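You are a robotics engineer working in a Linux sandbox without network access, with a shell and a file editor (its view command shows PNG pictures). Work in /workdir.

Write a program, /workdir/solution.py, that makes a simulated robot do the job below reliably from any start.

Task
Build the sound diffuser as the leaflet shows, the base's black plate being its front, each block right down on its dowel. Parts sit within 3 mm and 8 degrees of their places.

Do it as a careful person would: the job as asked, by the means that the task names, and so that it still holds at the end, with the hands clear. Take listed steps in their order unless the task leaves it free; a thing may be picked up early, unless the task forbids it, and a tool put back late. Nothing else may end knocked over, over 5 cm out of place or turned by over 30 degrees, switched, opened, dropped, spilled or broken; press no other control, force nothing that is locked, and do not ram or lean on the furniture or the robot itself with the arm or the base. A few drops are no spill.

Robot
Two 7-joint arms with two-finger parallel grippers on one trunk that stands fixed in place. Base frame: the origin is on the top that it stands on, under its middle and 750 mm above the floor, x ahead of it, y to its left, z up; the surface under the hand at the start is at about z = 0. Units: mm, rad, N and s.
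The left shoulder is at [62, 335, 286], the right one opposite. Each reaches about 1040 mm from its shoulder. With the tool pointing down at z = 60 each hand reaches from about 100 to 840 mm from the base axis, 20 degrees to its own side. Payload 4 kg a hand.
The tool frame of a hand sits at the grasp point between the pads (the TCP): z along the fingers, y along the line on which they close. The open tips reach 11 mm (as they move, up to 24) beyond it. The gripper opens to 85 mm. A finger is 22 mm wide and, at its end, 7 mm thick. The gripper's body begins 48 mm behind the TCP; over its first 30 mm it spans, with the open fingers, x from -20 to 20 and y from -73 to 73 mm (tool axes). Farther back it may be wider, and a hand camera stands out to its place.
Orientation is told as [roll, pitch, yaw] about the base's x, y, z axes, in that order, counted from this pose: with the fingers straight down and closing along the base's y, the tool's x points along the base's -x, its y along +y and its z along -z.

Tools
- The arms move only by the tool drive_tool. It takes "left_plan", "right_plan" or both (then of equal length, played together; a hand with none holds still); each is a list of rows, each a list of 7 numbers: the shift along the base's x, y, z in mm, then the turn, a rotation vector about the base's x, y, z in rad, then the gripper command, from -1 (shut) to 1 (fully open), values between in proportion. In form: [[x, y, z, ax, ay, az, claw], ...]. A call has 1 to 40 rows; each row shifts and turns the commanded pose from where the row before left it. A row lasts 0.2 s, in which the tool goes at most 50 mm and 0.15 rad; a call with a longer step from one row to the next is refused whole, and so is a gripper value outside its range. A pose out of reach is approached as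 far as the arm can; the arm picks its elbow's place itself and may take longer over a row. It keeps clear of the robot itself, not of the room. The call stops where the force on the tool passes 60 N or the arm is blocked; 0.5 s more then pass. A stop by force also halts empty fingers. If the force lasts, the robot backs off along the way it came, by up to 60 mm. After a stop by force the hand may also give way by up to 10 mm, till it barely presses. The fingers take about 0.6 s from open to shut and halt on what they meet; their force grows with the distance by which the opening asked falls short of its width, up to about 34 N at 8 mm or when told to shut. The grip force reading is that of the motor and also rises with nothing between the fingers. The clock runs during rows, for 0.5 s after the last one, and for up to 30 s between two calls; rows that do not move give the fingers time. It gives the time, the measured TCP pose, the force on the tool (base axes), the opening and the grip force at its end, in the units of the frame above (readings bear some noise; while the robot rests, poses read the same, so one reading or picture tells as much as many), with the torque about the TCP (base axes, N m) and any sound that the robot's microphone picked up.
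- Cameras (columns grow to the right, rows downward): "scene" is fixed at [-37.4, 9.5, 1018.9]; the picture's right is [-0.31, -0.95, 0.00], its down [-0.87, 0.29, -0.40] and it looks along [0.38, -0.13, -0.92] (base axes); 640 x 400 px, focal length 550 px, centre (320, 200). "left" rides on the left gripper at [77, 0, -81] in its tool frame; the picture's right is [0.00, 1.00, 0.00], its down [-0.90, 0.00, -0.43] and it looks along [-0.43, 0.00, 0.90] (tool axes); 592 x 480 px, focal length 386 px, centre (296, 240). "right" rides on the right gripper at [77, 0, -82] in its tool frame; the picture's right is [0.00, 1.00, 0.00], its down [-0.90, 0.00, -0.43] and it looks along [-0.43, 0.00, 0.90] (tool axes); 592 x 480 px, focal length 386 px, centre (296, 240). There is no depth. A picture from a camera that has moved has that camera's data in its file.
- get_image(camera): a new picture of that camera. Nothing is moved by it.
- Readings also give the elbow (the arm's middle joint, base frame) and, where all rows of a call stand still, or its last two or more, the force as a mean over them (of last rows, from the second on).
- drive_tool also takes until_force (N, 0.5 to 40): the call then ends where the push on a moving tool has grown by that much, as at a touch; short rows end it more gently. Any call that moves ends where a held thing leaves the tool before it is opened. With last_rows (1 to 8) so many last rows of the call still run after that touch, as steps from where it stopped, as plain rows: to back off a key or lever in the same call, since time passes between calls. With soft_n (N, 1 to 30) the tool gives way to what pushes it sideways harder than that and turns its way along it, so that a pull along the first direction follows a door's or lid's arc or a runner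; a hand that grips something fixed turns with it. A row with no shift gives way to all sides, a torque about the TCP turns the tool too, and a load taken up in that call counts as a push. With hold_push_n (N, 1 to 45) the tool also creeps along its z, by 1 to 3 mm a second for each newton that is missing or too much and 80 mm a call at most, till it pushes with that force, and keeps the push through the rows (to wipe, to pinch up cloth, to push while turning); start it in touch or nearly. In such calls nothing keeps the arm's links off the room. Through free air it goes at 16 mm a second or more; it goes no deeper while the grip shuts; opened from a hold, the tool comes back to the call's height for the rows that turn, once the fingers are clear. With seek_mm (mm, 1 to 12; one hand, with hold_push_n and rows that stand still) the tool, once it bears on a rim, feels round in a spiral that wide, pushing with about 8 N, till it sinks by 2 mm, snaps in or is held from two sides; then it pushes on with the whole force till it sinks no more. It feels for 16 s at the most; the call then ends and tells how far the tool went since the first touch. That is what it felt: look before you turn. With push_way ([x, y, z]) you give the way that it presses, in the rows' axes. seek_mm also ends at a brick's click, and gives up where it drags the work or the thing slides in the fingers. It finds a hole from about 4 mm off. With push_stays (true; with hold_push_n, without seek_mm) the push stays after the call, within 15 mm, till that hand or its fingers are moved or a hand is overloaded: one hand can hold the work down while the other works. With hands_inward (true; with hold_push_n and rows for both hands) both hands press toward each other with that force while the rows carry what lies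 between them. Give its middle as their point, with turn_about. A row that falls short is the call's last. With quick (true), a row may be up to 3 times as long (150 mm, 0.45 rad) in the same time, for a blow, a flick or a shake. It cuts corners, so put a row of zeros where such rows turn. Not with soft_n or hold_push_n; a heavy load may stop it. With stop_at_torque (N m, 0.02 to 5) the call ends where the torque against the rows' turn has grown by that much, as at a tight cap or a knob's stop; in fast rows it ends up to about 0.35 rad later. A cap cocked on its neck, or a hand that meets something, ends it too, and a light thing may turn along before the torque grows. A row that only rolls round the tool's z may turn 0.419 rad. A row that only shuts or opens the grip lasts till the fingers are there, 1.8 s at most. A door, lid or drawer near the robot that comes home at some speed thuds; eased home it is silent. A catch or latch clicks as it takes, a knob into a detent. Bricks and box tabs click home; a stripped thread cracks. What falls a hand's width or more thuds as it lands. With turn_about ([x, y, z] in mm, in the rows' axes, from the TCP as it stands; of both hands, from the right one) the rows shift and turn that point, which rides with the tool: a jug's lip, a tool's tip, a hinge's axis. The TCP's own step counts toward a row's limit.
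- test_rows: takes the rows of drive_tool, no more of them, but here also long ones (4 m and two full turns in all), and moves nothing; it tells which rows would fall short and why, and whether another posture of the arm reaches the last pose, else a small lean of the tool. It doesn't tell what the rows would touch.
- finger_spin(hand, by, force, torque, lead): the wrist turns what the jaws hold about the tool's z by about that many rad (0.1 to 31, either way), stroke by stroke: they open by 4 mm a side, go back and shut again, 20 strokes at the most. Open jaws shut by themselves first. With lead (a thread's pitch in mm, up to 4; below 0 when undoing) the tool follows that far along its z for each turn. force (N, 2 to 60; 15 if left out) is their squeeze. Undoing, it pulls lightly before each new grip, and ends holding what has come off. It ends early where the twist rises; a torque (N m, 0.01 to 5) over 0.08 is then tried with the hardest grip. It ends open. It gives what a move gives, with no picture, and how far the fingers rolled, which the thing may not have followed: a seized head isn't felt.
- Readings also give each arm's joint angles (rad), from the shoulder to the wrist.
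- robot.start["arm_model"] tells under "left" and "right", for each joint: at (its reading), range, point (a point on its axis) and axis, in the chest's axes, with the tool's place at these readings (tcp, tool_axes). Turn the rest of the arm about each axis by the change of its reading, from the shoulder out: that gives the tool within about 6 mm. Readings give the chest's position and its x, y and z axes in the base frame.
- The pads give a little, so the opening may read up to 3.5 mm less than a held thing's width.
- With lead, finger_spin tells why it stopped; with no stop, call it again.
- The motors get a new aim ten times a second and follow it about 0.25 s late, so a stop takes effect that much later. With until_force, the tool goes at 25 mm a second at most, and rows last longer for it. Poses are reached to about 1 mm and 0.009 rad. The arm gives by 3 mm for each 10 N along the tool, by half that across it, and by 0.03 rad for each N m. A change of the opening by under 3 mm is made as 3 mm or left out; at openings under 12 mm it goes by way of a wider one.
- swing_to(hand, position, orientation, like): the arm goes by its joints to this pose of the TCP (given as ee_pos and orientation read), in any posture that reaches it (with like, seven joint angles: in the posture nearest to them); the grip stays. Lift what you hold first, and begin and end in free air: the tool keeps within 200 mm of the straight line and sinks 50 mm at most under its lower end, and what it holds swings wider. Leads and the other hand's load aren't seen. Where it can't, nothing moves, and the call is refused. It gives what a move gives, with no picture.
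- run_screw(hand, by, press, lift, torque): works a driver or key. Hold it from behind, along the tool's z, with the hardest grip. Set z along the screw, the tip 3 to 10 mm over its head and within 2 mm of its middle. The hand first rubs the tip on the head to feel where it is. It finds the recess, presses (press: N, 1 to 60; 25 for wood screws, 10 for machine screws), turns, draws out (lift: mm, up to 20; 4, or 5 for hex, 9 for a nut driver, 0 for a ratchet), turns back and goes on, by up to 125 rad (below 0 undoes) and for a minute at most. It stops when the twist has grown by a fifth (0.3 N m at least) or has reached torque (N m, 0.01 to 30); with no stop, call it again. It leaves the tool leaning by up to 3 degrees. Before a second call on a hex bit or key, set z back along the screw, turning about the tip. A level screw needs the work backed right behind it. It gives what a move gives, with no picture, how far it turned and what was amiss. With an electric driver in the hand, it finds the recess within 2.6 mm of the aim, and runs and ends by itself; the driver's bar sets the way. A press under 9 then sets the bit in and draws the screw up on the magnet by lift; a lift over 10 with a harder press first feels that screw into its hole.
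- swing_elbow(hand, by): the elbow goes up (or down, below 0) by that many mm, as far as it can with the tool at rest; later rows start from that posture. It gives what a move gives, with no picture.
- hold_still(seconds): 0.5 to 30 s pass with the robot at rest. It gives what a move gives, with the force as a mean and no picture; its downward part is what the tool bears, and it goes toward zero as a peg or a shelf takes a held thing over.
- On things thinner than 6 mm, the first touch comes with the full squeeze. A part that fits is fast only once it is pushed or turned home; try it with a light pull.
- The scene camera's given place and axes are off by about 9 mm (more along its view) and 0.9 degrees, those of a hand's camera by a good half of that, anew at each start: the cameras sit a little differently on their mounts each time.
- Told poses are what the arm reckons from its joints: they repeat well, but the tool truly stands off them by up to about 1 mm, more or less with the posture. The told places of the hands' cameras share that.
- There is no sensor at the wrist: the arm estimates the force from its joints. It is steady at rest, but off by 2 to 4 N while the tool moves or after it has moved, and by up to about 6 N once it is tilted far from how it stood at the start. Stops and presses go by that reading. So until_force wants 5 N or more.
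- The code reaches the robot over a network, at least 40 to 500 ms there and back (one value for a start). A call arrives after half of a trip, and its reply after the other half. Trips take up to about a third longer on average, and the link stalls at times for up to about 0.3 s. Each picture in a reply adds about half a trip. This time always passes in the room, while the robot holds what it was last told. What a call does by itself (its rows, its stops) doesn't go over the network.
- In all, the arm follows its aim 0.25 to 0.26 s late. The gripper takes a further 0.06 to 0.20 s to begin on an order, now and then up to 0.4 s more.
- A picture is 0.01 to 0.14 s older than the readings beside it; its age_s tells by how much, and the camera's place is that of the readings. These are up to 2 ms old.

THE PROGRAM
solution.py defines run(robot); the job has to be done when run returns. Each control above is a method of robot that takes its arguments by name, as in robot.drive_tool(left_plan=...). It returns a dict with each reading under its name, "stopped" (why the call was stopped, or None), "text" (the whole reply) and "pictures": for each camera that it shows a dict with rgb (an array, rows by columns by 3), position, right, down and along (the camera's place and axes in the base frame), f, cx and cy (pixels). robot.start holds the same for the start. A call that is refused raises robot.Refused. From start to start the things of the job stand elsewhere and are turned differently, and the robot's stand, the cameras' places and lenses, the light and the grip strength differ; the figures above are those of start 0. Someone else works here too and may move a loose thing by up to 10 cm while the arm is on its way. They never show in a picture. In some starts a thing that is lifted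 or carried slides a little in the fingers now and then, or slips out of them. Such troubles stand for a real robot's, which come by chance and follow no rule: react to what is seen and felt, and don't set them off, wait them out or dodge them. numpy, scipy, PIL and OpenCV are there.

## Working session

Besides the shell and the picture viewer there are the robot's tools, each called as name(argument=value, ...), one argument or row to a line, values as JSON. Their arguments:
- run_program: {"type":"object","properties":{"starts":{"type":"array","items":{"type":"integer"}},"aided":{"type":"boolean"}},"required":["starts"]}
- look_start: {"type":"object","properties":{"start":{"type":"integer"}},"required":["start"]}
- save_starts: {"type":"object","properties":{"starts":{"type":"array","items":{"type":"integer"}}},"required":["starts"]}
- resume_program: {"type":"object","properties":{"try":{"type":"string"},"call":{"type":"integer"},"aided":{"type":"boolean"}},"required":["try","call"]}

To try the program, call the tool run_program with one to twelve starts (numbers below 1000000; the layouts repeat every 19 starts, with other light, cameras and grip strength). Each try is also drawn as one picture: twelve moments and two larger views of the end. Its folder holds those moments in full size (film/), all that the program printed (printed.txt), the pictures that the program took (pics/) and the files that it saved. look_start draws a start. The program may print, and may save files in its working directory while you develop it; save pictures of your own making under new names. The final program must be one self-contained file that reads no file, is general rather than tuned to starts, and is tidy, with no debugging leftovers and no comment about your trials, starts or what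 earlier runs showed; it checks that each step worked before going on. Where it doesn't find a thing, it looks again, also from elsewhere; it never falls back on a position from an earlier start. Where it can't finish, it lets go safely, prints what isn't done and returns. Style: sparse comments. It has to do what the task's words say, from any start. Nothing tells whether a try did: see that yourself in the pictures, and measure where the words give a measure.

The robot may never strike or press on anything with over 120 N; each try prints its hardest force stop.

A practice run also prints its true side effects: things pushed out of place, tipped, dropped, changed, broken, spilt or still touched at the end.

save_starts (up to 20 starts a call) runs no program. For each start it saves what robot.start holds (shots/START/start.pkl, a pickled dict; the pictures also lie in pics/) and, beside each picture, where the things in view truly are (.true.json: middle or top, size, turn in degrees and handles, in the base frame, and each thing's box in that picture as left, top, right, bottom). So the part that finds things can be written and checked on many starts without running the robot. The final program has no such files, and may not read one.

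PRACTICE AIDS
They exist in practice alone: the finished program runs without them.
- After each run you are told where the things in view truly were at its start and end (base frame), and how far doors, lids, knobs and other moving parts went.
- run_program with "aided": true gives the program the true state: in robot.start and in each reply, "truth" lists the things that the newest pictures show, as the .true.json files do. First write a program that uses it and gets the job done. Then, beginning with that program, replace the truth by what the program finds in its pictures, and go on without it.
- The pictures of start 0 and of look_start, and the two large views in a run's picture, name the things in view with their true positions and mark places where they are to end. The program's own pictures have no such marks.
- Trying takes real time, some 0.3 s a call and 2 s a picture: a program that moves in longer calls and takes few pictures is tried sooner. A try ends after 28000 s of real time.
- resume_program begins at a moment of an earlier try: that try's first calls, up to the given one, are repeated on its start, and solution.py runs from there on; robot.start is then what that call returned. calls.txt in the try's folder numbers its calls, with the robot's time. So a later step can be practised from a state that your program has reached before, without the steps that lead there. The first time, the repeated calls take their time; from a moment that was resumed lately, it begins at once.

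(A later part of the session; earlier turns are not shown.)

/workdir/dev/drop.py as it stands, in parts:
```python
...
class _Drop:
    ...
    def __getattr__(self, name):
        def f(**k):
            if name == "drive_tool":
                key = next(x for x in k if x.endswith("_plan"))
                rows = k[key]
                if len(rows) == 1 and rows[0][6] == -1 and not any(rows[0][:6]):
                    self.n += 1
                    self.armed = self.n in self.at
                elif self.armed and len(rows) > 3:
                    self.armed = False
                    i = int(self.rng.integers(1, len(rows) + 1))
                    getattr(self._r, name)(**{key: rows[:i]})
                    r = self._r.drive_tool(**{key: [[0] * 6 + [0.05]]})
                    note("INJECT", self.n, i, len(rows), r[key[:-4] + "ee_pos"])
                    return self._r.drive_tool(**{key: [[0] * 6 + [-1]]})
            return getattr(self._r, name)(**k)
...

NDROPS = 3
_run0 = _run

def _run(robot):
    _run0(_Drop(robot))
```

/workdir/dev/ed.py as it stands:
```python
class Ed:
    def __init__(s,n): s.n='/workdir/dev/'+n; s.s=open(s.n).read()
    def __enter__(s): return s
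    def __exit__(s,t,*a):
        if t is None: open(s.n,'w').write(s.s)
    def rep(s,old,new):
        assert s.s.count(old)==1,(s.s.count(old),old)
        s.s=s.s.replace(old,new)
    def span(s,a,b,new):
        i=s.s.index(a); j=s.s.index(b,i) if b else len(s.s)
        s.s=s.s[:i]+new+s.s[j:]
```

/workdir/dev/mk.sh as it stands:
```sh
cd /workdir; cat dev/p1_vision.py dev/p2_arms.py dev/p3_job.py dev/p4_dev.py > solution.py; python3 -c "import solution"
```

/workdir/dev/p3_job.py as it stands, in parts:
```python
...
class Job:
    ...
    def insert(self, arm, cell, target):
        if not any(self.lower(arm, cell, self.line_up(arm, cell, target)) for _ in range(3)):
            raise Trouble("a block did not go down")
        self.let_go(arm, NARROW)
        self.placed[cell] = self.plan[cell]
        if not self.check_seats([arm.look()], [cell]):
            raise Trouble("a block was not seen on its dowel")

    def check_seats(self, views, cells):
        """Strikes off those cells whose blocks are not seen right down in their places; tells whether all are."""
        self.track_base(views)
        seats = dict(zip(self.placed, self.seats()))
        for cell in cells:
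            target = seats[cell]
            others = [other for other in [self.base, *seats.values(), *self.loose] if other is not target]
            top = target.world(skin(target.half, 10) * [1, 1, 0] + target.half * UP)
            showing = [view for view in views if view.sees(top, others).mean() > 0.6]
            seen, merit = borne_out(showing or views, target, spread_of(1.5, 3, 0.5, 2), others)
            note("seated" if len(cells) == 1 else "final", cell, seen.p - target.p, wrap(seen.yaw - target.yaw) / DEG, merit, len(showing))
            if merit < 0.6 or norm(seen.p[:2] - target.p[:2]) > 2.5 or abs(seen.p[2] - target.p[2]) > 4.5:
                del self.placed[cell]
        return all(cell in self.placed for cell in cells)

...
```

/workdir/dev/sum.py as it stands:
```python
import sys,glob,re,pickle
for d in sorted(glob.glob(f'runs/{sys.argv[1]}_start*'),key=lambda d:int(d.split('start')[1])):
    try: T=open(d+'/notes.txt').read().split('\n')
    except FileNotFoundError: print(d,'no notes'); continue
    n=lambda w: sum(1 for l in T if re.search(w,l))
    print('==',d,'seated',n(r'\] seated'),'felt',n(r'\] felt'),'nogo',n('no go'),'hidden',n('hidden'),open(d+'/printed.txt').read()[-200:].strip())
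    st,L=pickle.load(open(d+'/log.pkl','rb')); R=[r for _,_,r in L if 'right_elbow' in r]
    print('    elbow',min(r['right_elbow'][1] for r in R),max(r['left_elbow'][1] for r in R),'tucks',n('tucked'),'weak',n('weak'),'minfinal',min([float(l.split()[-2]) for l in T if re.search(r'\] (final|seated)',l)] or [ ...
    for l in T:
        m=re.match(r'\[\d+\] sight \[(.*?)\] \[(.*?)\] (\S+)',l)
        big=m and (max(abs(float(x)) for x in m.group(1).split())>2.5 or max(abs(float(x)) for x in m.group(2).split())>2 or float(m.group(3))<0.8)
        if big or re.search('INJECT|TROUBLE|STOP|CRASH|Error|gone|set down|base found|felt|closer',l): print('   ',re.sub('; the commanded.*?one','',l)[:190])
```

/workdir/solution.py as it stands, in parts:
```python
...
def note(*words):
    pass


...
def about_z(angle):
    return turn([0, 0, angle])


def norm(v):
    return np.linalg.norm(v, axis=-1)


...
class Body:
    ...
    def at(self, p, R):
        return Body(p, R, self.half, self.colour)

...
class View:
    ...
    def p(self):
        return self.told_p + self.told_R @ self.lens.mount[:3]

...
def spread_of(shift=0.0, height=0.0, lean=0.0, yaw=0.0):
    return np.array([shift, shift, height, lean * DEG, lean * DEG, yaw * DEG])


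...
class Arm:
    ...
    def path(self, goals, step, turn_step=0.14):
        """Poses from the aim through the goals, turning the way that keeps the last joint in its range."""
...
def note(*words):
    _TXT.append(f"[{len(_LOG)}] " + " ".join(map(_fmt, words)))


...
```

```bash
cd /workdir && cat > /tmp/e3.py <<'EOF'
import sys; sys.path.insert(0,'/workdir/dev')
from ed import Ed
with Ed('p3_job.py') as e:
    e.rep("target, spread_of(1.5, 3, 0.5, 2), others)","target, spread_of(1.5, 0.4, 0.5, 2), others)")
    e.rep("if merit < 0.6 or norm(seen.p[:2] - target.p[:2]) > 2.5 or abs(seen.p[2] - target.p[2]) > 4.5:","if merit < 0.7 or norm(seen.p - target.p) > 2.5:")
with Ed('drop.py') as e:
    e.rep("elif self.armed and len(rows) > 3:","elif self.armed and len(rows) > 4:")
    e.rep("[0] * 6 + [0.05]","[0] * 6 + [0.3]")
    e.rep('''def _run(robot):
    _run0(_Drop(robot))
''','''def _run(robot):
    d = _Drop(robot)
    when, pick = int(d.rng.integers(2, 13)), Job.pick

    def pick2(job, move):
        pick(job, move)
        if d.n == when and SHIFT:
            a = d.rng.uniform(0, 6.28)
            job.base = job.base.at(job.base.p + d.rng.uniform(20, 70) * np.array([np.cos(a), np.sin(a), 0]), about_z(d.rng.uniform(-0.3, 0.3)) @ job.base.R)
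            note("INJECT base", job.base)
    Job.pick = pick2
    _run0(d)
''')
    e.rep("NDROPS = 3","NDROPS, SHIFT = 3, True")
EOF
python3 /tmp/e3.py && sh dev/mk.sh && cat dev/drop.py >> solution.py; python3 -c "import solution"
```

```text
(no output)
```

run_program(
  starts=[5,7,10,11,12,13,14,15],
  aided=true,
)

```text
start 5: the program ran to its end; ended at 1255 s after 739 calls; force stops 0; side effects: none; picture: runs/017_start5/film.png
truly, at the start (base frame, mm): diffuser base middle [204.0, -119.0, 21.0], turned -89.0 degrees; yellow block middle [189.0, 245.0, 32.0], turned -88.0 degrees; blue block middle [331.0, 245.0, 56.0], turned -90.0 degrees; white block middle [174.0, -295.0, 20.0], turned -86.0 degrees; red block middle [260.0, 245.0, 44.0], turned -87.0 degrees; white block middle [189.0, 173.0, 20.0], turned -89.0 degrees; red block middle [244.0, -287.0, 44.0], turned -85.0 degrees; blue block middle [315.0, -279.0, 56.0], turned -87.0 degrees; yellow block middle [182.0, -366.0, 32.0], turned -82.0 degrees; blue block middle [331.0, 173.0, 56.0], turned -90.0 degrees; yellow block middle [252.0, -359.0, 32.0], turned -86.0 degrees; red block middle [260.0, 173.0, 44.0], turned -87.0 degrees; white block middle [323.0, -351.0, 20.0], turned -83.0 degrees; leaflet middle [527.0, -109.0, 133.0], turned -98.0 degrees; white lead middle [285.0, -481.0, 4.0]; purple lead middle [284.0, -541.0, 4.0]
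truly, at the end (base frame, mm): diffuser base middle [204.0, -119.0, 21.0], turned -89.0 degrees; yellow block middle [206.0, -180.0, 56.0], turned -89.0 degrees; blue block middle [164.0, -100.0, 80.0], turned -90.0 degrees; white block middle [246.0, -179.0, 44.0], turned -180.0 degrees; red block middle [165.0, -180.0, 68.0], turned -89.0 degrees; white block middle [204.0, -59.0, 44.0], turned -89.0 degrees; red block middle [205.0, -99.0, 68.0], turned -90.0 degrees; blue block middle [245.0, -59.0, 80.0], turned -90.0 degrees; yellow block middle [164.0, -60.0, 56.0], turned 1.0 degrees; blue block middle [205.0, -139.0, 80.0], turned -180.0 degrees; yellow block middle [244.0, -99.0, 56.0], turned -89.0 degrees; red block middle [245.0, -139.0, 68.0], turned -90.0 degrees; white block middle [165.0, -140.0, 44.0], turned -180.0 degrees; white lead middle [285.0, -481.0, 4.0]; yellow lead middle [284.0, 449.0, 4.0]; purple lead middle [284.0, -541.0, 4.0]

start 7: the program ran to its end; ended at 1660 s after 954 calls; force stops 0; side effects: none; picture: runs/017_start7/film.png
truly, at the start (base frame, mm): diffuser base middle [256.0, -110.0, 21.0], turned -97.0 degrees; yellow block middle [239.0, 245.0, 32.0], turned -88.0 degrees; white block middle [211.0, -278.0, 20.0], turned -99.0 degrees; red block middle [310.0, 245.0, 44.0], turned -87.0 degrees; white block middle [239.0, 173.0, 20.0], turned -89.0 degrees; red block middle [281.0, -287.0, 44.0], turned -98.0 degrees; blue block middle [352.0, -297.0, 56.0], turned -100.0 degrees; yellow block middle [202.0, -350.0, 32.0], turned -95.0 degrees; blue block middle [381.0, 173.0, 56.0], turned -90.0 degrees; yellow block middle [272.0, -359.0, 32.0], turned -99.0 degrees; red block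 middle [310.0, 173.0, 44.0], turned -87.0 degrees; white block middle [342.0, -368.0, 20.0], turned -96.0 degrees; leaflet middle [585.0, -115.0, 133.0], turned -85.0 degrees; purple lead middle [334.0, -541.0, 4.0]; orange lead middle [334.0, -601.0, 4.0]; white lead middle [335.0, -481.0, 4.0]
truly, at the end (base frame, mm): 
Not finished: a block was not where it had been. Not done (row from the back, column from the left): [(1, 1), (1, 2), (1, 3), (2, 2), (2, 3), (2, 4), (3, 1), (3, 2), (3, 3), (3, 4)]

start 10: the program ran to its end; ended at 804 s after 534 calls; force stops 0; side effects: none; picture: runs/017_start10/film.png
truly, at the start (base frame, mm): diffuser base middle [258.0, -108.0, 21.0], turned -112.0 degrees; yellow block middle [173.0, 242.0, 32.0], turned -88.0 degrees; blue block middle [315.0, 242.0, 56.0], turned -90.0 degrees; white block middle [189.0, -285.0, 20.0], turned -92.0 degrees; red block middle [244.0, 242.0, 44.0], turned -87.0 degrees; white block middle [174.0, 170.0, 20.0], turned -89.0 degrees; red block middle [260.0, -285.0, 44.0], turned -91.0 degrees; blue block middle [331.0, -285.0, 56.0], turned -93.0 degrees; yellow block middle [189.0, -357.0, 32.0], turned -88.0 degrees; blue block middle [316.0, 170.0, 56.0], turned -90.0 degrees; yellow block middle [260.0, -357.0, 32.0], turned -92.0 degrees; red block middle [245.0, 170.0, 44.0], turned -87.0 degrees; white block middle [331.0, -357.0, 20.0], turned -89.0 degrees; leaflet middle [525.0, -64.0, 133.0], turned -80.0 degrees; white lead middle [285.0, -481.0, 4.0]; purple lead middle [284.0, -541.0, 4.0]
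truly, at the end (base frame, mm): diffuser base middle [258.0, -108.0, 21.0], turned -112.0 degrees; yellow block middle [244.0, -38.0, 56.0], turned -21.0 degrees; blue block middle [229.0, -75.0, 80.0], turned -112.0 degrees; white block middle [215.0, -112.0, 44.0], turned -112.0 degrees; red block middle [266.0, -90.0, 68.0], turned -111.0 degrees; white block middle [281.0, -52.0, 44.0], turned -23.0 degrees; red block middle [200.0, -150.0, 68.0], turned -112.0 degrees; blue block middle [251.0, -127.0, 80.0], turned -112.0 degrees; yellow block middle [304.0, -105.0, 56.0], turned -22.0 degrees; blue block middle [319.0, -68.0, 80.0], turned -113.0 degrees; yellow block middle [237.0, -164.0, 56.0], turned -22.0 degrees; red block middle [289.0, -142.0, 68.0], turned -22.0 degrees; white block middle [274.0, -179.0, 44.0], turned -22.0 degrees; white lead middle [285.0, -481.0, 4.0]; purple lead middle [284.0, -541.0, 4.0]; orange lead middle [284.0, -601.0, 4.0]

start 11: the program ran to its end; ended at 718 s after 500 calls; force stops 0; side effects: none; picture: runs/017_start11/film.png
truly, at the start (base frame, mm): diffuser base middle [252.0, -108.0, 21.0], turned -103.0 degrees; yellow block middle [239.0, 245.0, 32.0], turned -88.0 degrees; blue block middle [381.0, 245.0, 56.0], turned -90.0 degrees; white block middle [241.0, -285.0, 20.0], turned -90.0 degrees; red block middle [310.0, 245.0, 44.0], turned -87.0 degrees; white block middle [239.0, 173.0, 20.0], turned -89.0 degrees; red block middle [312.0, -283.0, 44.0], turned -89.0 degrees; blue block middle [383.0, -281.0, 56.0], turned -91.0 degrees; yellow block middle [243.0, -357.0, 32.0], turned -86.0 degrees; blue block middle [381.0, 173.0, 56.0], turned -90.0 degrees; yellow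 block middle [314.0, -355.0, 32.0], turned -90.0 degrees; red block middle [310.0, 173.0, 44.0], turned -87.0 degrees; white block middle [385.0, -352.0, 20.0], turned -87.0 degrees; leaflet middle [582.0, -44.0, 133.0], turned -95.0 degrees; white lead middle [335.0, -481.0, 4.0]; purple lead middle [334.0, -541.0, 4.0]
truly, at the end (base frame, mm): diffuser base middle [252.0, -108.0, 21.0], turned -103.0 degrees; yellow block middle [297.0, -98.0, 56.0], turned -103.0 degrees; blue block middle [248.0, -128.0, 80.0], turned 167.0 degrees; white block middle [266.0, -50.0, 44.0], turned -103.0 degrees; red block middle [258.0, -89.0, 68.0], turned -104.0 degrees; white block middle [210.0, -119.0, 44.0], turned -12.0 degrees; red block middle [288.0, -137.0, 68.0], turned 166.0 degrees; blue block middle [219.0, -80.0, 80.0], turned -103.0 degrees; yellow block middle [227.0, -41.0, 56.0], turned -13.0 degrees; blue block middle [305.0, -58.0, 80.0], turned -104.0 degrees; yellow block middle [240.0, -167.0, 56.0], turned -13.0 degrees; red block middle [201.0, -157.0, 68.0], turned 77.0 degrees; white block middle [279.0, -176.0, 44.0], turned -13.0 degrees; white lead middle [335.0, -481.0, 4.0]; yellow lead middle [334.0, 449.0, 4.0]; purple lead middle [334.0, -541.0, 4.0]

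start 12: the program ran to its end; ended at 1073 s after 658 calls; force stops 0; side effects: none; picture: runs/017_start12/film.png
truly, at the start (base frame, mm): diffuser base middle [282.0, -127.0, 21.0], turned -88.0 degrees; yellow block middle [239.0, 245.0, 32.0], turned -88.0 degrees; blue block middle [381.0, 245.0, 56.0], turned -90.0 degrees; white block middle [226.0, -282.0, 20.0], turned -93.0 degrees; red block middle [310.0, 245.0, 44.0], turned -87.0 degrees; white block middle [239.0, 173.0, 20.0], turned -89.0 degrees; red block middle [297.0, -283.0, 44.0], turned -92.0 degrees; blue block middle [368.0, -285.0, 56.0], turned -94.0 degrees; yellow block middle [224.0, -354.0, 32.0], turned -89.0 degrees; blue block middle [381.0, 173.0, 56.0], turned -90.0 degrees; yellow block middle [295.0, -355.0, 32.0], turned -93.0 degrees; red block middle [310.0, 173.0, 44.0], turned -87.0 degrees; white block middle [366.0, -357.0, 20.0], turned -90.0 degrees; leaflet middle [577.0, -89.0, 133.0], turned -84.0 degrees; purple lead middle [334.0, -541.0, 4.0]; white lead middle [335.0, -481.0, 4.0]
truly, at the end (base frame, mm): diffuser base middle [282.0, -127.0, 21.0], turned -88.0 degrees; yellow block middle [322.0, -105.0, 56.0], turned -87.0 degrees; blue block middle [243.0, -108.0, 80.0], turned -88.0 degrees; white block middle [281.0, -66.0, 44.0], turned -88.0 degrees; red block middle [245.0, -188.0, 68.0], turned -87.0 degrees; white block middle [325.0, -185.0, 44.0], turned -88.0 degrees; red block middle [324.0, -145.0, 68.0], turned 2.0 degrees; blue block middle [321.0, -65.0, 80.0], turned 3.0 degrees; yellow block middle [286.0, -187.0, 56.0], turned -88.0 degrees; blue block middle [284.0, -147.0, 80.0], turned -87.0 degrees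; yellow block middle [241.0, -68.0, 56.0], turned 2.0 degrees; red block middle [282.0, -107.0, 68.0], turned -88.0 degrees; white block middle [244.0, -148.0, 44.0], turned -178.0 degrees; white lead middle [335.0, -481.0, 4.0]; purple lead middle [334.0, -541.0, 4.0]; white plug middle [242.0, -501.0, 7.0], turned -90.0 degrees

start 13: the program ran to its end; ended at 1103 s after 689 calls; force stops 0; side effects: none; picture: runs/017_start13/film.png
truly, at the start (base frame, mm): diffuser base middle [303.0, -106.0, 21.0], turned -101.0 degrees; yellow block middle [239.0, 245.0, 32.0], turned -88.0 degrees; blue block middle [381.0, 245.0, 56.0], turned -90.0 degrees; white block middle [230.0, -282.0, 20.0], turned -92.0 degrees; red block middle [310.0, 245.0, 44.0], turned -87.0 degrees; red block middle [301.0, -282.0, 44.0], turned -91.0 degrees; blue block middle [372.0, -282.0, 56.0], turned -93.0 degrees; yellow block middle [229.0, -354.0, 32.0], turned -88.0 degrees; blue block middle [381.0, 173.0, 56.0], turned -90.0 degrees; yellow block middle [300.0, -354.0, 32.0], turned -92.0 degrees; red block middle [310.0, 173.0, 44.0], turned -87.0 degrees; white block middle [371.0, -354.0, 20.0], turned -89.0 degrees; leaflet middle [603.0, -37.0, 133.0], turned -88.0 degrees; white lead middle [335.0, -481.0, 4.0]; purple lead middle [334.0, -541.0, 4.0]; white plug middle [242.0, -461.0, 7.0], turned -90.0 degrees
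truly, at the end (base frame, mm): diffuser base middle [303.0, -106.0, 21.0], turned -101.0 degrees; yellow block middle [277.0, -40.0, 56.0], turned 79.0 degrees; blue block middle [300.0, -127.0, 80.0], turned 168.0 degrees; white block middle [316.0, -48.0, 44.0], turned -102.0 degrees; red block middle [308.0, -87.0, 68.0], turned -101.0 degrees; white block middle [261.0, -119.0, 44.0], turned -101.0 degrees; red block middle [339.0, -134.0, 68.0], turned 168.0 degrees; blue block middle [269.0, -79.0, 80.0], turned -101.0 degrees; yellow block middle [348.0, -95.0, 56.0], turned -101.0 degrees; blue block middle [355.0, -55.0, 80.0], turned -102.0 degrees; yellow block middle [293.0, -165.0, 56.0], turned -101.0 degrees; red block middle [254.0, -158.0, 68.0], turned -101.0 degrees; white block middle [332.0, -173.0, 44.0], turned -7.0 degrees; white lead middle [335.0, -481.0, 4.0]; yellow lead middle [334.0, 449.0, 4.0]; purple lead middle [334.0, -541.0, 4.0]

start 14: the program ran to its end; ended at 1579 s after 778 calls; force stops 0; side effects: none; picture: runs/017_start14/film.png
truly, at the start (base frame, mm): diffuser base middle [199.0, -59.0, 21.0], turned -109.0 degrees; yellow block middle [189.0, 295.0, 32.0], turned -88.0 degrees; blue block middle [331.0, 295.0, 56.0], turned -90.0 degrees; white block middle [165.0, -236.0, 20.0], turned -91.0 degrees; red block middle [260.0, 295.0, 44.0], turned -87.0 degrees; white block middle [189.0, 223.0, 20.0], turned -89.0 degrees; red block middle [236.0, -234.0, 44.0], turned -90.0 degrees; blue block middle [307.0, -233.0, 56.0], turned -92.0 degrees; yellow block middle [166.0, -308.0, 32.0], turned -87.0 degrees; blue block middle [331.0, 223.0, 56.0], turned -90.0 degrees; yellow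 block middle [237.0, -306.0, 32.0], turned -91.0 degrees; red block middle [260.0, 223.0, 44.0], turned -87.0 degrees; white block middle [308.0, -305.0, 20.0], turned -88.0 degrees; leaflet middle [509.0, -49.0, 133.0], turned -91.0 degrees; white lead middle [285.0, -431.0, 4.0]; purple lead middle [284.0, -491.0, 4.0]
truly, at the end (base frame, mm): diffuser base middle [199.0, -59.0, 21.0], turned -109.0 degrees; yellow block middle [189.0, 295.0, 32.0], turned -88.0 degrees; blue block middle [331.0, 295.0, 56.0], turned -90.0 degrees; white block middle [218.0, -129.0, 44.0], turned -108.0 degrees; red block middle [260.0, 295.0, 44.0], turned -87.0 degrees; white block middle [220.0, -3.0, 44.0], turned -19.0 degrees; red block middle [234.0, -263.0, 44.0], turned -86.0 degrees; blue block middle [307.0, -233.0, 56.0], turned -92.0 degrees; yellow block middle [166.0, -308.0, 32.0], turned -87.0 degrees; blue block middle [331.0, 223.0, 56.0], turned -90.0 degrees; yellow block middle [249.0, -211.0, 28.0], turned 91.0 degrees; red block middle [260.0, 223.0, 44.0], turned -87.0 degrees; white block middle [155.0, -66.0, 44.0], turned -108.0 degrees; yellow lead middle [284.0, 499.0, 4.0]; blue lead middle [284.0, 439.0, 4.0]; purple lead middle [284.0, -491.0, 4.0]
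Not finished: not all blocks were found. Not done (row from the back, column from the left): [(1, 1), (1, 2), (1, 3), (2, 2), (2, 3), (2, 4), (3, 1), (3, 2), (3, 4)]

start 15: the program ran to its end; ended at 1084 s after 701 calls; force stops 0; side effects: none; picture: runs/017_start15/film.png
truly, at the start (base frame, mm): diffuser base middle [275.0, -118.0, 21.0], turned -96.0 degrees; yellow block middle [239.0, 245.0, 32.0], turned -88.0 degrees; blue block middle [381.0, 245.0, 56.0], turned -90.0 degrees; white block middle [225.0, -286.0, 20.0], turned -92.0 degrees; red block middle [310.0, 245.0, 44.0], turned -87.0 degrees; red block middle [296.0, -285.0, 44.0], turned -91.0 degrees; blue block middle [367.0, -285.0, 56.0], turned -93.0 degrees; yellow block middle [225.0, -358.0, 32.0], turned -88.0 degrees; blue block middle [381.0, 173.0, 56.0], turned -90.0 degrees; yellow block middle [296.0, -357.0, 32.0], turned -92.0 degrees; red block middle [310.0, 173.0, 44.0], turned -87.0 degrees; white block middle [367.0, -357.0, 20.0], turned -89.0 degrees; leaflet middle [575.0, -86.0, 133.0], turned -92.0 degrees; white lead middle [335.0, -481.0, 4.0]; purple lead middle [334.0, -541.0, 4.0]; orange lead middle [334.0, -601.0, 4.0]
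truly, at the end (base frame, mm): diffuser base middle [275.0, -118.0, 21.0], turned -96.0 degrees; yellow block middle [270.0, -178.0, 56.0], turned -96.0 degrees; blue block middle [274.0, -139.0, 80.0], turned 174.0 degrees; white block middle [234.0, -135.0, 44.0], turned -96.0 degrees; red block middle [278.0, -99.0, 68.0], turned -96.0 degrees; white block middle [282.0, -59.0, 44.0], turned -96.0 degrees; red block middle [230.0, -175.0, 68.0], turned -96.0 degrees; blue block middle [238.0, -94.0, 80.0], turned -7.0 degrees; yellow block middle [318.0, -102.0, 56.0], turned -95.0 degrees; blue block middle [321.0, -63.0, 80.0], turned -96.0 degrees; yellow block middle [242.0, -55.0, 56.0], turned -5.0 degrees; red block middle [313.0, -142.0, 68.0], turned -6.0 degrees; white block middle [309.0, -182.0, 44.0], turned -7.0 degrees; white lead middle [335.0, -481.0, 4.0]; yellow lead middle [334.0, 449.0, 4.0]; purple lead middle [334.0, -541.0, 4.0]
```

```bash
cd /workdir && python3 dev/sum.py 017 | grep -v -e closer -e ' sight ' | cut -c1-170
```

```text
== runs/017_start5 seated 11 felt 3 nogo 0 hidden 4 
    elbow -380.9 521.1 tucks 18 weak 4 minfinal 0.95
    [63] INJECT 1 10 11 [252.40 -193.50 177.90]
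    [64] TROUBLE a block slipped out of the fingers
    [225] felt (0, 3) True 14.61 [ 0.2 -2.5 -0.1]
    [237] felt (0, 3) True 14.85 [-1.  -2.1 -0.4]
    [251] felt (0, 3) True 14.72 [-0.5 -1.1  0.3]
    [252] TROUBLE a block did not go down
    [257] set down [0.   0.   2.91]
    [283] TROUBLE a block was not where it had been
    [292] TROUBLE the right arm stopped: it fell short
    [373] set down [0.   0.   1.55]
    [388] set down [0.   0.   1.07]
    [417] INJECT 8 6 6 [245.10 -97.50 188.70]
    [418] TROUBLE a block slipped out of the fingers
    [520] INJECT base <wood [ 154.  -159.5   17. ] yaw -7.7 lean 0.0 err [-50.8 -40.4   0. ] -8.7 t0>
    [520] TROUBLE the block sits badly in the fingers
    [525] set down [0.   0.   0.18]
    [555] base found <wood [ 154.1 -160.    17. ] yaw -7.8 lean 0.0 err [-50.7 -40.9  -0. ] -8.8 t0> 0.15
    [570] base found <wood [ 204.9 -120.1   16.7] yaw 0.7 lean 0.1 err [ 0.1 -1.1 -0.3] -0.3 t0> 1.00
    [580] INJECT 12 1 6 [336.00 -48.40 212.00]
    [581] TROUBLE a block slipped out of the fingers
== runs/017_start7 seated 2 felt 0 nogo 0 hidden 1 Not finished: a block was not where it had been. Not done (row from the back, column from the left): [(1, 1), (1, 2), (
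    elbow -370.0 485.0 tucks 15 weak 0 minfinal 0.95
    [62] INJECT 1 9 12 [304.40 -224.10 180.90]
    [63] TROUBLE a block slipped out of the fingers
    [107] set down [ 0.    0.   -0.35]
    [119] INJECT 3 1 8 [246.80 130.10 179.60]
    [120] TROUBLE a block slipped out of the fingers
    [173] TROUBLE a block was not where it had been
    [223] INJECT base <wood [ 274.7 -134.4   17. ] yaw -0.6 lean 0.0 err [ 17.9 -24.4   0. ] 6.4 t0>
    [227] set down [0.   0.   0.55]
    [246] set down [0.   0.   0.81]
    [258] INJECT 7 6 6 [275.50 -74.40 176.80]
    [259] TROUBLE a block slipped out of the fingers
    [286] base found <wood [ 257.4 -109.6   17.3] yaw -6.5 lean 0.0 err [0.6 0.5 0.3] 0.5 t0> 0.93
    [311] set down [0.   0.   1.12]
    [341] set down [0.   0.   0.95]
    [346] TROUBLE a block stood the other way up
    [377] set down [0.   0.   0.98]
    [390] set down [0.   0.   1.84]
    [403] set down [0.   0.   1.57]
    [416] set down [0.   0.   1.36]
    [429] set down [0.   0.   2.34]
    [442] set down [0.   0.   1.35]
    [447] TROUBLE a block was not where it had been
    [476] set down [0.   0.   1.17]
    [489] set down [0.   0.   1.06]
    [502] set down [0.   0.   1.51]
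    [515] set down [0.   0.   1.23]
    [528] set down [0.  0.  1.7]
    [541] set down [0.   0.   1.29]
    [554] set down [0.   0.   1.56]
    [559] TROUBLE a block was not where it had been
    [593] set down [0.   0.   1.01]
    [606] set down [0.   0.   1.37]
    [619] set down [0.   0.   0.99]
    [632] set down [0.   0.   1.16]
    [645] set down [0.   0.   1.68]
    [658] set down [0.   0.   1.53]
    [671] set down [0.   0.   1.53]
    [684] set down [0.   0.   1.41]
    [697] set down [0.   0.   1.44]
    [710] set down [0.   0.   1.39]
    [723] set down [0.   0.   1.05]
    [736] set down [0.   0.   0.85]
    [749] set down [0.   0.   1.05]
    [762] set down [0.   0.   1.59]
    [767] TROUBLE a block was not where it had been
    [800] set down [0.   0.   1.55]
    [813] set down [0.   0.   0.87]
    [818] TROUBLE a block was not where it had been
    [853] set down [0.   0.   1.38]
    [866] set down [0.   0.   1.77]
    [871] TROUBLE a block was not where it had been
    [906] set down [0.   0.   0.78]
    [919] set down [0.   0.   1.48]
    [932] set down [0.   0.   0.61]
    [945] set down [0.   0.   1.54]
    [953] TROUBLE a block was not where it had been
== runs/017_start10 seated 12 felt 0 nogo 23 hidden 4 
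    elbow -387.0 594.0 tucks 13 weak 1 minfinal 0.92
    [117] INJECT 4 6 6 [303.50 -102.30 191.90]
    [118] TROUBLE a block slipped out of the fingers
    [167] set down [ 0.    0.   -0.13]
    [176] INJECT base <wood [ 254.2 -162.    17. ] yaw -34.2 lean 0.0 err [ -4.5 -53.6   0. ] -12.2 t0>
    [179] INJECT 6 2 10 [196.70 160.90 190.50]
    [180] TROUBLE a block slipped out of the fingers
    [199] base found <wood [ 258.5 -107.3   16.9] yaw -21.8 lean 0.0 err [-0.2  1.  -0.1] 0.2 t0> 1.00
    [220] INJECT 7 6 14 [244.90 47.90 201.30]
    [221] TROUBLE a block slipped out of the fingers
    [289] set down [0.   0.   0.34]
    [303] set down [0.   0.   0.27]
    [316] set down [0.   0.   1.21]
    [350] set down [0.   0.   0.15]
== runs/017_start11 seated 12 felt 0 nogo 2 hidden 1 
    elbow -361.9 503.9 tucks 12 weak 0 minfinal 0.9
    [102] INJECT base <wood [ 231.9 -162.7   17. ] yaw -22.8 lean 0.0 err [-20.9 -54.4   0. ] -9.8 t0>
    [102] TROUBLE the block sits badly in the fingers
    [105] INJECT 3 1 8 [259.90 148.60 172.60]
    [106] TROUBLE a block slipped out of the fingers
    [134] base found <wood [ 232.3 -163.3   16.9] yaw -23.3 lean 0.0 err [-20.4 -55.   -0.1] -10.3 t0> 0.30
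    [151] base found <wood [ 252.8 -108.1   17.6] yaw -13.0 lean 0.0 err [0.1 0.1 0.6] 0.0 t0> 1.00
    [250] INJECT 9 4 6 [275.10 -0.00 213.50]
    [251] TROUBLE a block slipped out of the fingers
    [322] set down [0.   0.   0.42]
    [334] INJECT 12 5 5 [229.70 -125.00 224.50]
    [335] TROUBLE a block slipped out of the fingers
    [381] set down [0.   0.   0.51]
== runs/017_start12 seated 12 felt 0 nogo 1 hidden 2 
    elbow -391.9 485.1 tucks 18 weak 1 minfinal 0.92
    [62] INJECT 1 13 16 [329.10 -198.00 157.70]
    [63] TROUBLE a block slipped out of the fingers
    [85] gone <blue [ 368.4 -283.9   56.8] yaw 176.3 lean 0.1 err [-1.6 17.1  0.8] -22.7 t0> 0.45
    [91] TROUBLE a block was not where it had been
    [137] INJECT base <wood [337.6 -91.1  17. ] yaw 11.7 lean 0.0 err [54.8 35.7  0. ] 9.7 t0>
    [141] set down [0.   0.   1.18]
    [153] base found <wood [338.1 -91.5  17. ] yaw 11.0 lean 0.0 err [55.3 35.3 -0. ] 9.0 t0> 0.23
    [155] base found <wood [336.6 -93.1  17. ] yaw 12.5 lean 0.0 err [53.8 33.8 -0. ] 10.5 t0> 0.22
    [157] base found <wood [337.7 -91.3  17. ] yaw 12.0 lean 0.0 err [54.9 35.5  0. ] 10.0 t0> 0.16
    [160] base found <wood [337.2 -89.8  17. ] yaw 12.7 lean 0.0 err [54.5 37.   0. ] 10.7 t0> 0.14
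    [162] base found <wood [336.9 -90.4  17. ] yaw 11.7 lean 0.0 err [54.1 36.5 -0. ] 9.7 t0> 0.08
    [165] base found <wood [338.9 -91.4  17. ] yaw 11.1 lean 0.0 err [56.1 35.4 -0. ] 9.1 t0> 0.22
    [165] TROUBLE the base was not found
    [170] set down [0.   0.   0.62]
    [192] base found <wood [ 283.5 -125.8   17.2] yaw 2.1 lean 0.0 err [0.7 1.2 0.2] 0.1 t0> 1.00
    [237] set down [0.   0.   0.91]
    [250] INJECT 7 4 6 [216.70 -98.00 176.70]
    [251] TROUBLE a block slipped out of the fingers
    [284] TROUBLE a block was not where it had been
    [318] STOP drive_tool stopped in row 10 (left hand): the held thing left the tool [[154.20 -23.40 94.00]] 
    [319] INJECT 8 10 17 [154.20 -23.30 94.00]
    [320] TROUBLE a block slipped out of the fingers
    [361] set down [0.   0.   0.36]
    [374] set down [0.   0.   0.67]
    [385] STOP drive_tool stopped in row 4 (left hand): the held thing left the tool [[228.30 -118.70 177.80]] 
    [385] TROUBLE a block slipped out of the fingers
    [432] set down [0.   0.   1.27]
== runs/017_start13 seated 11 felt 0 nogo 0 hidden 5 
    elbow -513.0 399.0 tucks 17 weak 5 minfinal 0.85
    [63] INJECT 1 14 14 [331.70 -172.30 91.40]
    [64] TROUBLE a block slipped out of the fingers
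    [132] INJECT base <wood [ 274.9 -169.1   17. ] yaw -16.3 lean 0.0 err [-28.8 -62.9   0. ] -5.3 t0>
    [132] TROUBLE the block sits badly in the fingers
    [137] set down [0. 0. 0.]
    [159] base found <wood [ 304.1 -106.4   16.8] yaw -11.4 lean 0.0 err [ 0.3 -0.2 -0.2] -0.4 t0> 0.98
    [225] TROUBLE a block did not go down
    [230] set down [0.   0.   0.14]
    [261] INJECT 7 3 6 [322.90 -49.70 187.20]
    [262] TROUBLE a block slipped out of the fingers
    [306] STOP drive_tool stopped in row 5 (right hand): the arm was blocked (upper arm on something outside) [[291.20 -351.70 294.30]] 
    [307] TROUBLE the right arm stopped: stopped in row 5 (right hand): the arm was blocked (upper arm on something outside)
    [344] gone <red [309.3 173.5  45.3] yaw 3.4 lean 0.1 err [  2.3 -34.5   1.3] -1.6 t0> 0.21
    [368] INJECT 8 2 11 [299.90 -321.80 201.00]
    [369] TROUBLE a block slipped out of the fingers
    [384] gone <red [ 299.8 -281.3   45.5] yaw -1.2 lean 0.3 err [-7.2 -4.3  1.5] 3.8 t0> 0.48
    [405] set down [0.   0.   0.12]
    [422] set down [0.   0.   0.16]
    [464] set down [ 0.   0.  -0.7]
    [477] set down [0.   0.   0.12]
    [490] set down [ 0.    0.   -0.24]
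    [507] set down [0.   0.   1.51]
== runs/017_start14 seated 3 felt 0 nogo 0 hidden 2 Not finished: not all blocks were found. Not done (row from the back, column from the left): [(1, 1), (1, 2), (1, 3), 
    elbow -384.3 451.0 tucks 14 weak 8 minfinal 1.0
    [128] INJECT 4 3 6 [241.30 -180.20 190.20]
    [129] TROUBLE a block slipped out of the fingers
    [154] gone <red [ 237.4 -235.    47. ] yaw -89.0 lean 0.2 err [ 3.4 28.   3. ] -3.0 t0> 0.22
    [250] TROUBLE not all blocks were found
    [361] TROUBLE not all blocks were found
    [437] TROUBLE the right arm stopped: it fell short
    [552] TROUBLE not all blocks were found
    [666] TROUBLE not all blocks were found
    [777] TROUBLE not all blocks were found
== runs/017_start15 seated 12 felt 0 nogo 6 hidden 2 
    elbow -389.9 517.0 tucks 14 weak 0 minfinal 0.85
    [76] INJECT base <wood [ 248.6 -126.    17. ] yaw 9.8 lean 0.0 err [-27.2  -8.1   0. ] 15.8 t0>
    [79] INJECT 2 4 6 [238.80 12.60 176.80]
    [80] TROUBLE a block slipped out of the fingers
    [102] base found <wood [ 275.8 -119.1   17.6] yaw -5.9 lean 0.0 err [-0.  -1.1  0.6] 0.1 t0> 0.98
    [200] INJECT 8 10 11 [312.60 -154.70 167.40]
    [201] TROUBLE a block slipped out of the fingers
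    [278] set down [ 0.    0.   -0.56]
    [288] STOP drive_tool stopped in row 4 (right hand): the held thing left the tool [[199.70 65.70 212.80]] 
    [288] TROUBLE a block slipped out of the fingers
    [330] INJECT 13 2 5 [188.50 4.00 96.30]
    [331] TROUBLE a block slipped out of the fingers
    [383] set down [0.   0.   0.38]
    [399] set down [ 0.   0.  -0.4]
    [412] STOP drive_tool stopped in row 4 (left hand): the held thing left the tool [[159.80 19.00 211.60]] 
    [412] TROUBLE a block slipped out of the fingers
    [462] set down [ 0.    0.   -0.59]
    [532] STOP drive_tool stopped in row 4 (right hand): the held thing left the tool [[366.10 -285.80 221.00]] 
    [532] TROUBLE a block slipped out of the fingers
    [571] set down [0.   0.   0.05]
    [581] TROUBLE a block was not where it had been
    [629] set down [ 0.    0.   -0.16]
    [644] set down [0.   0.   1.37]
```

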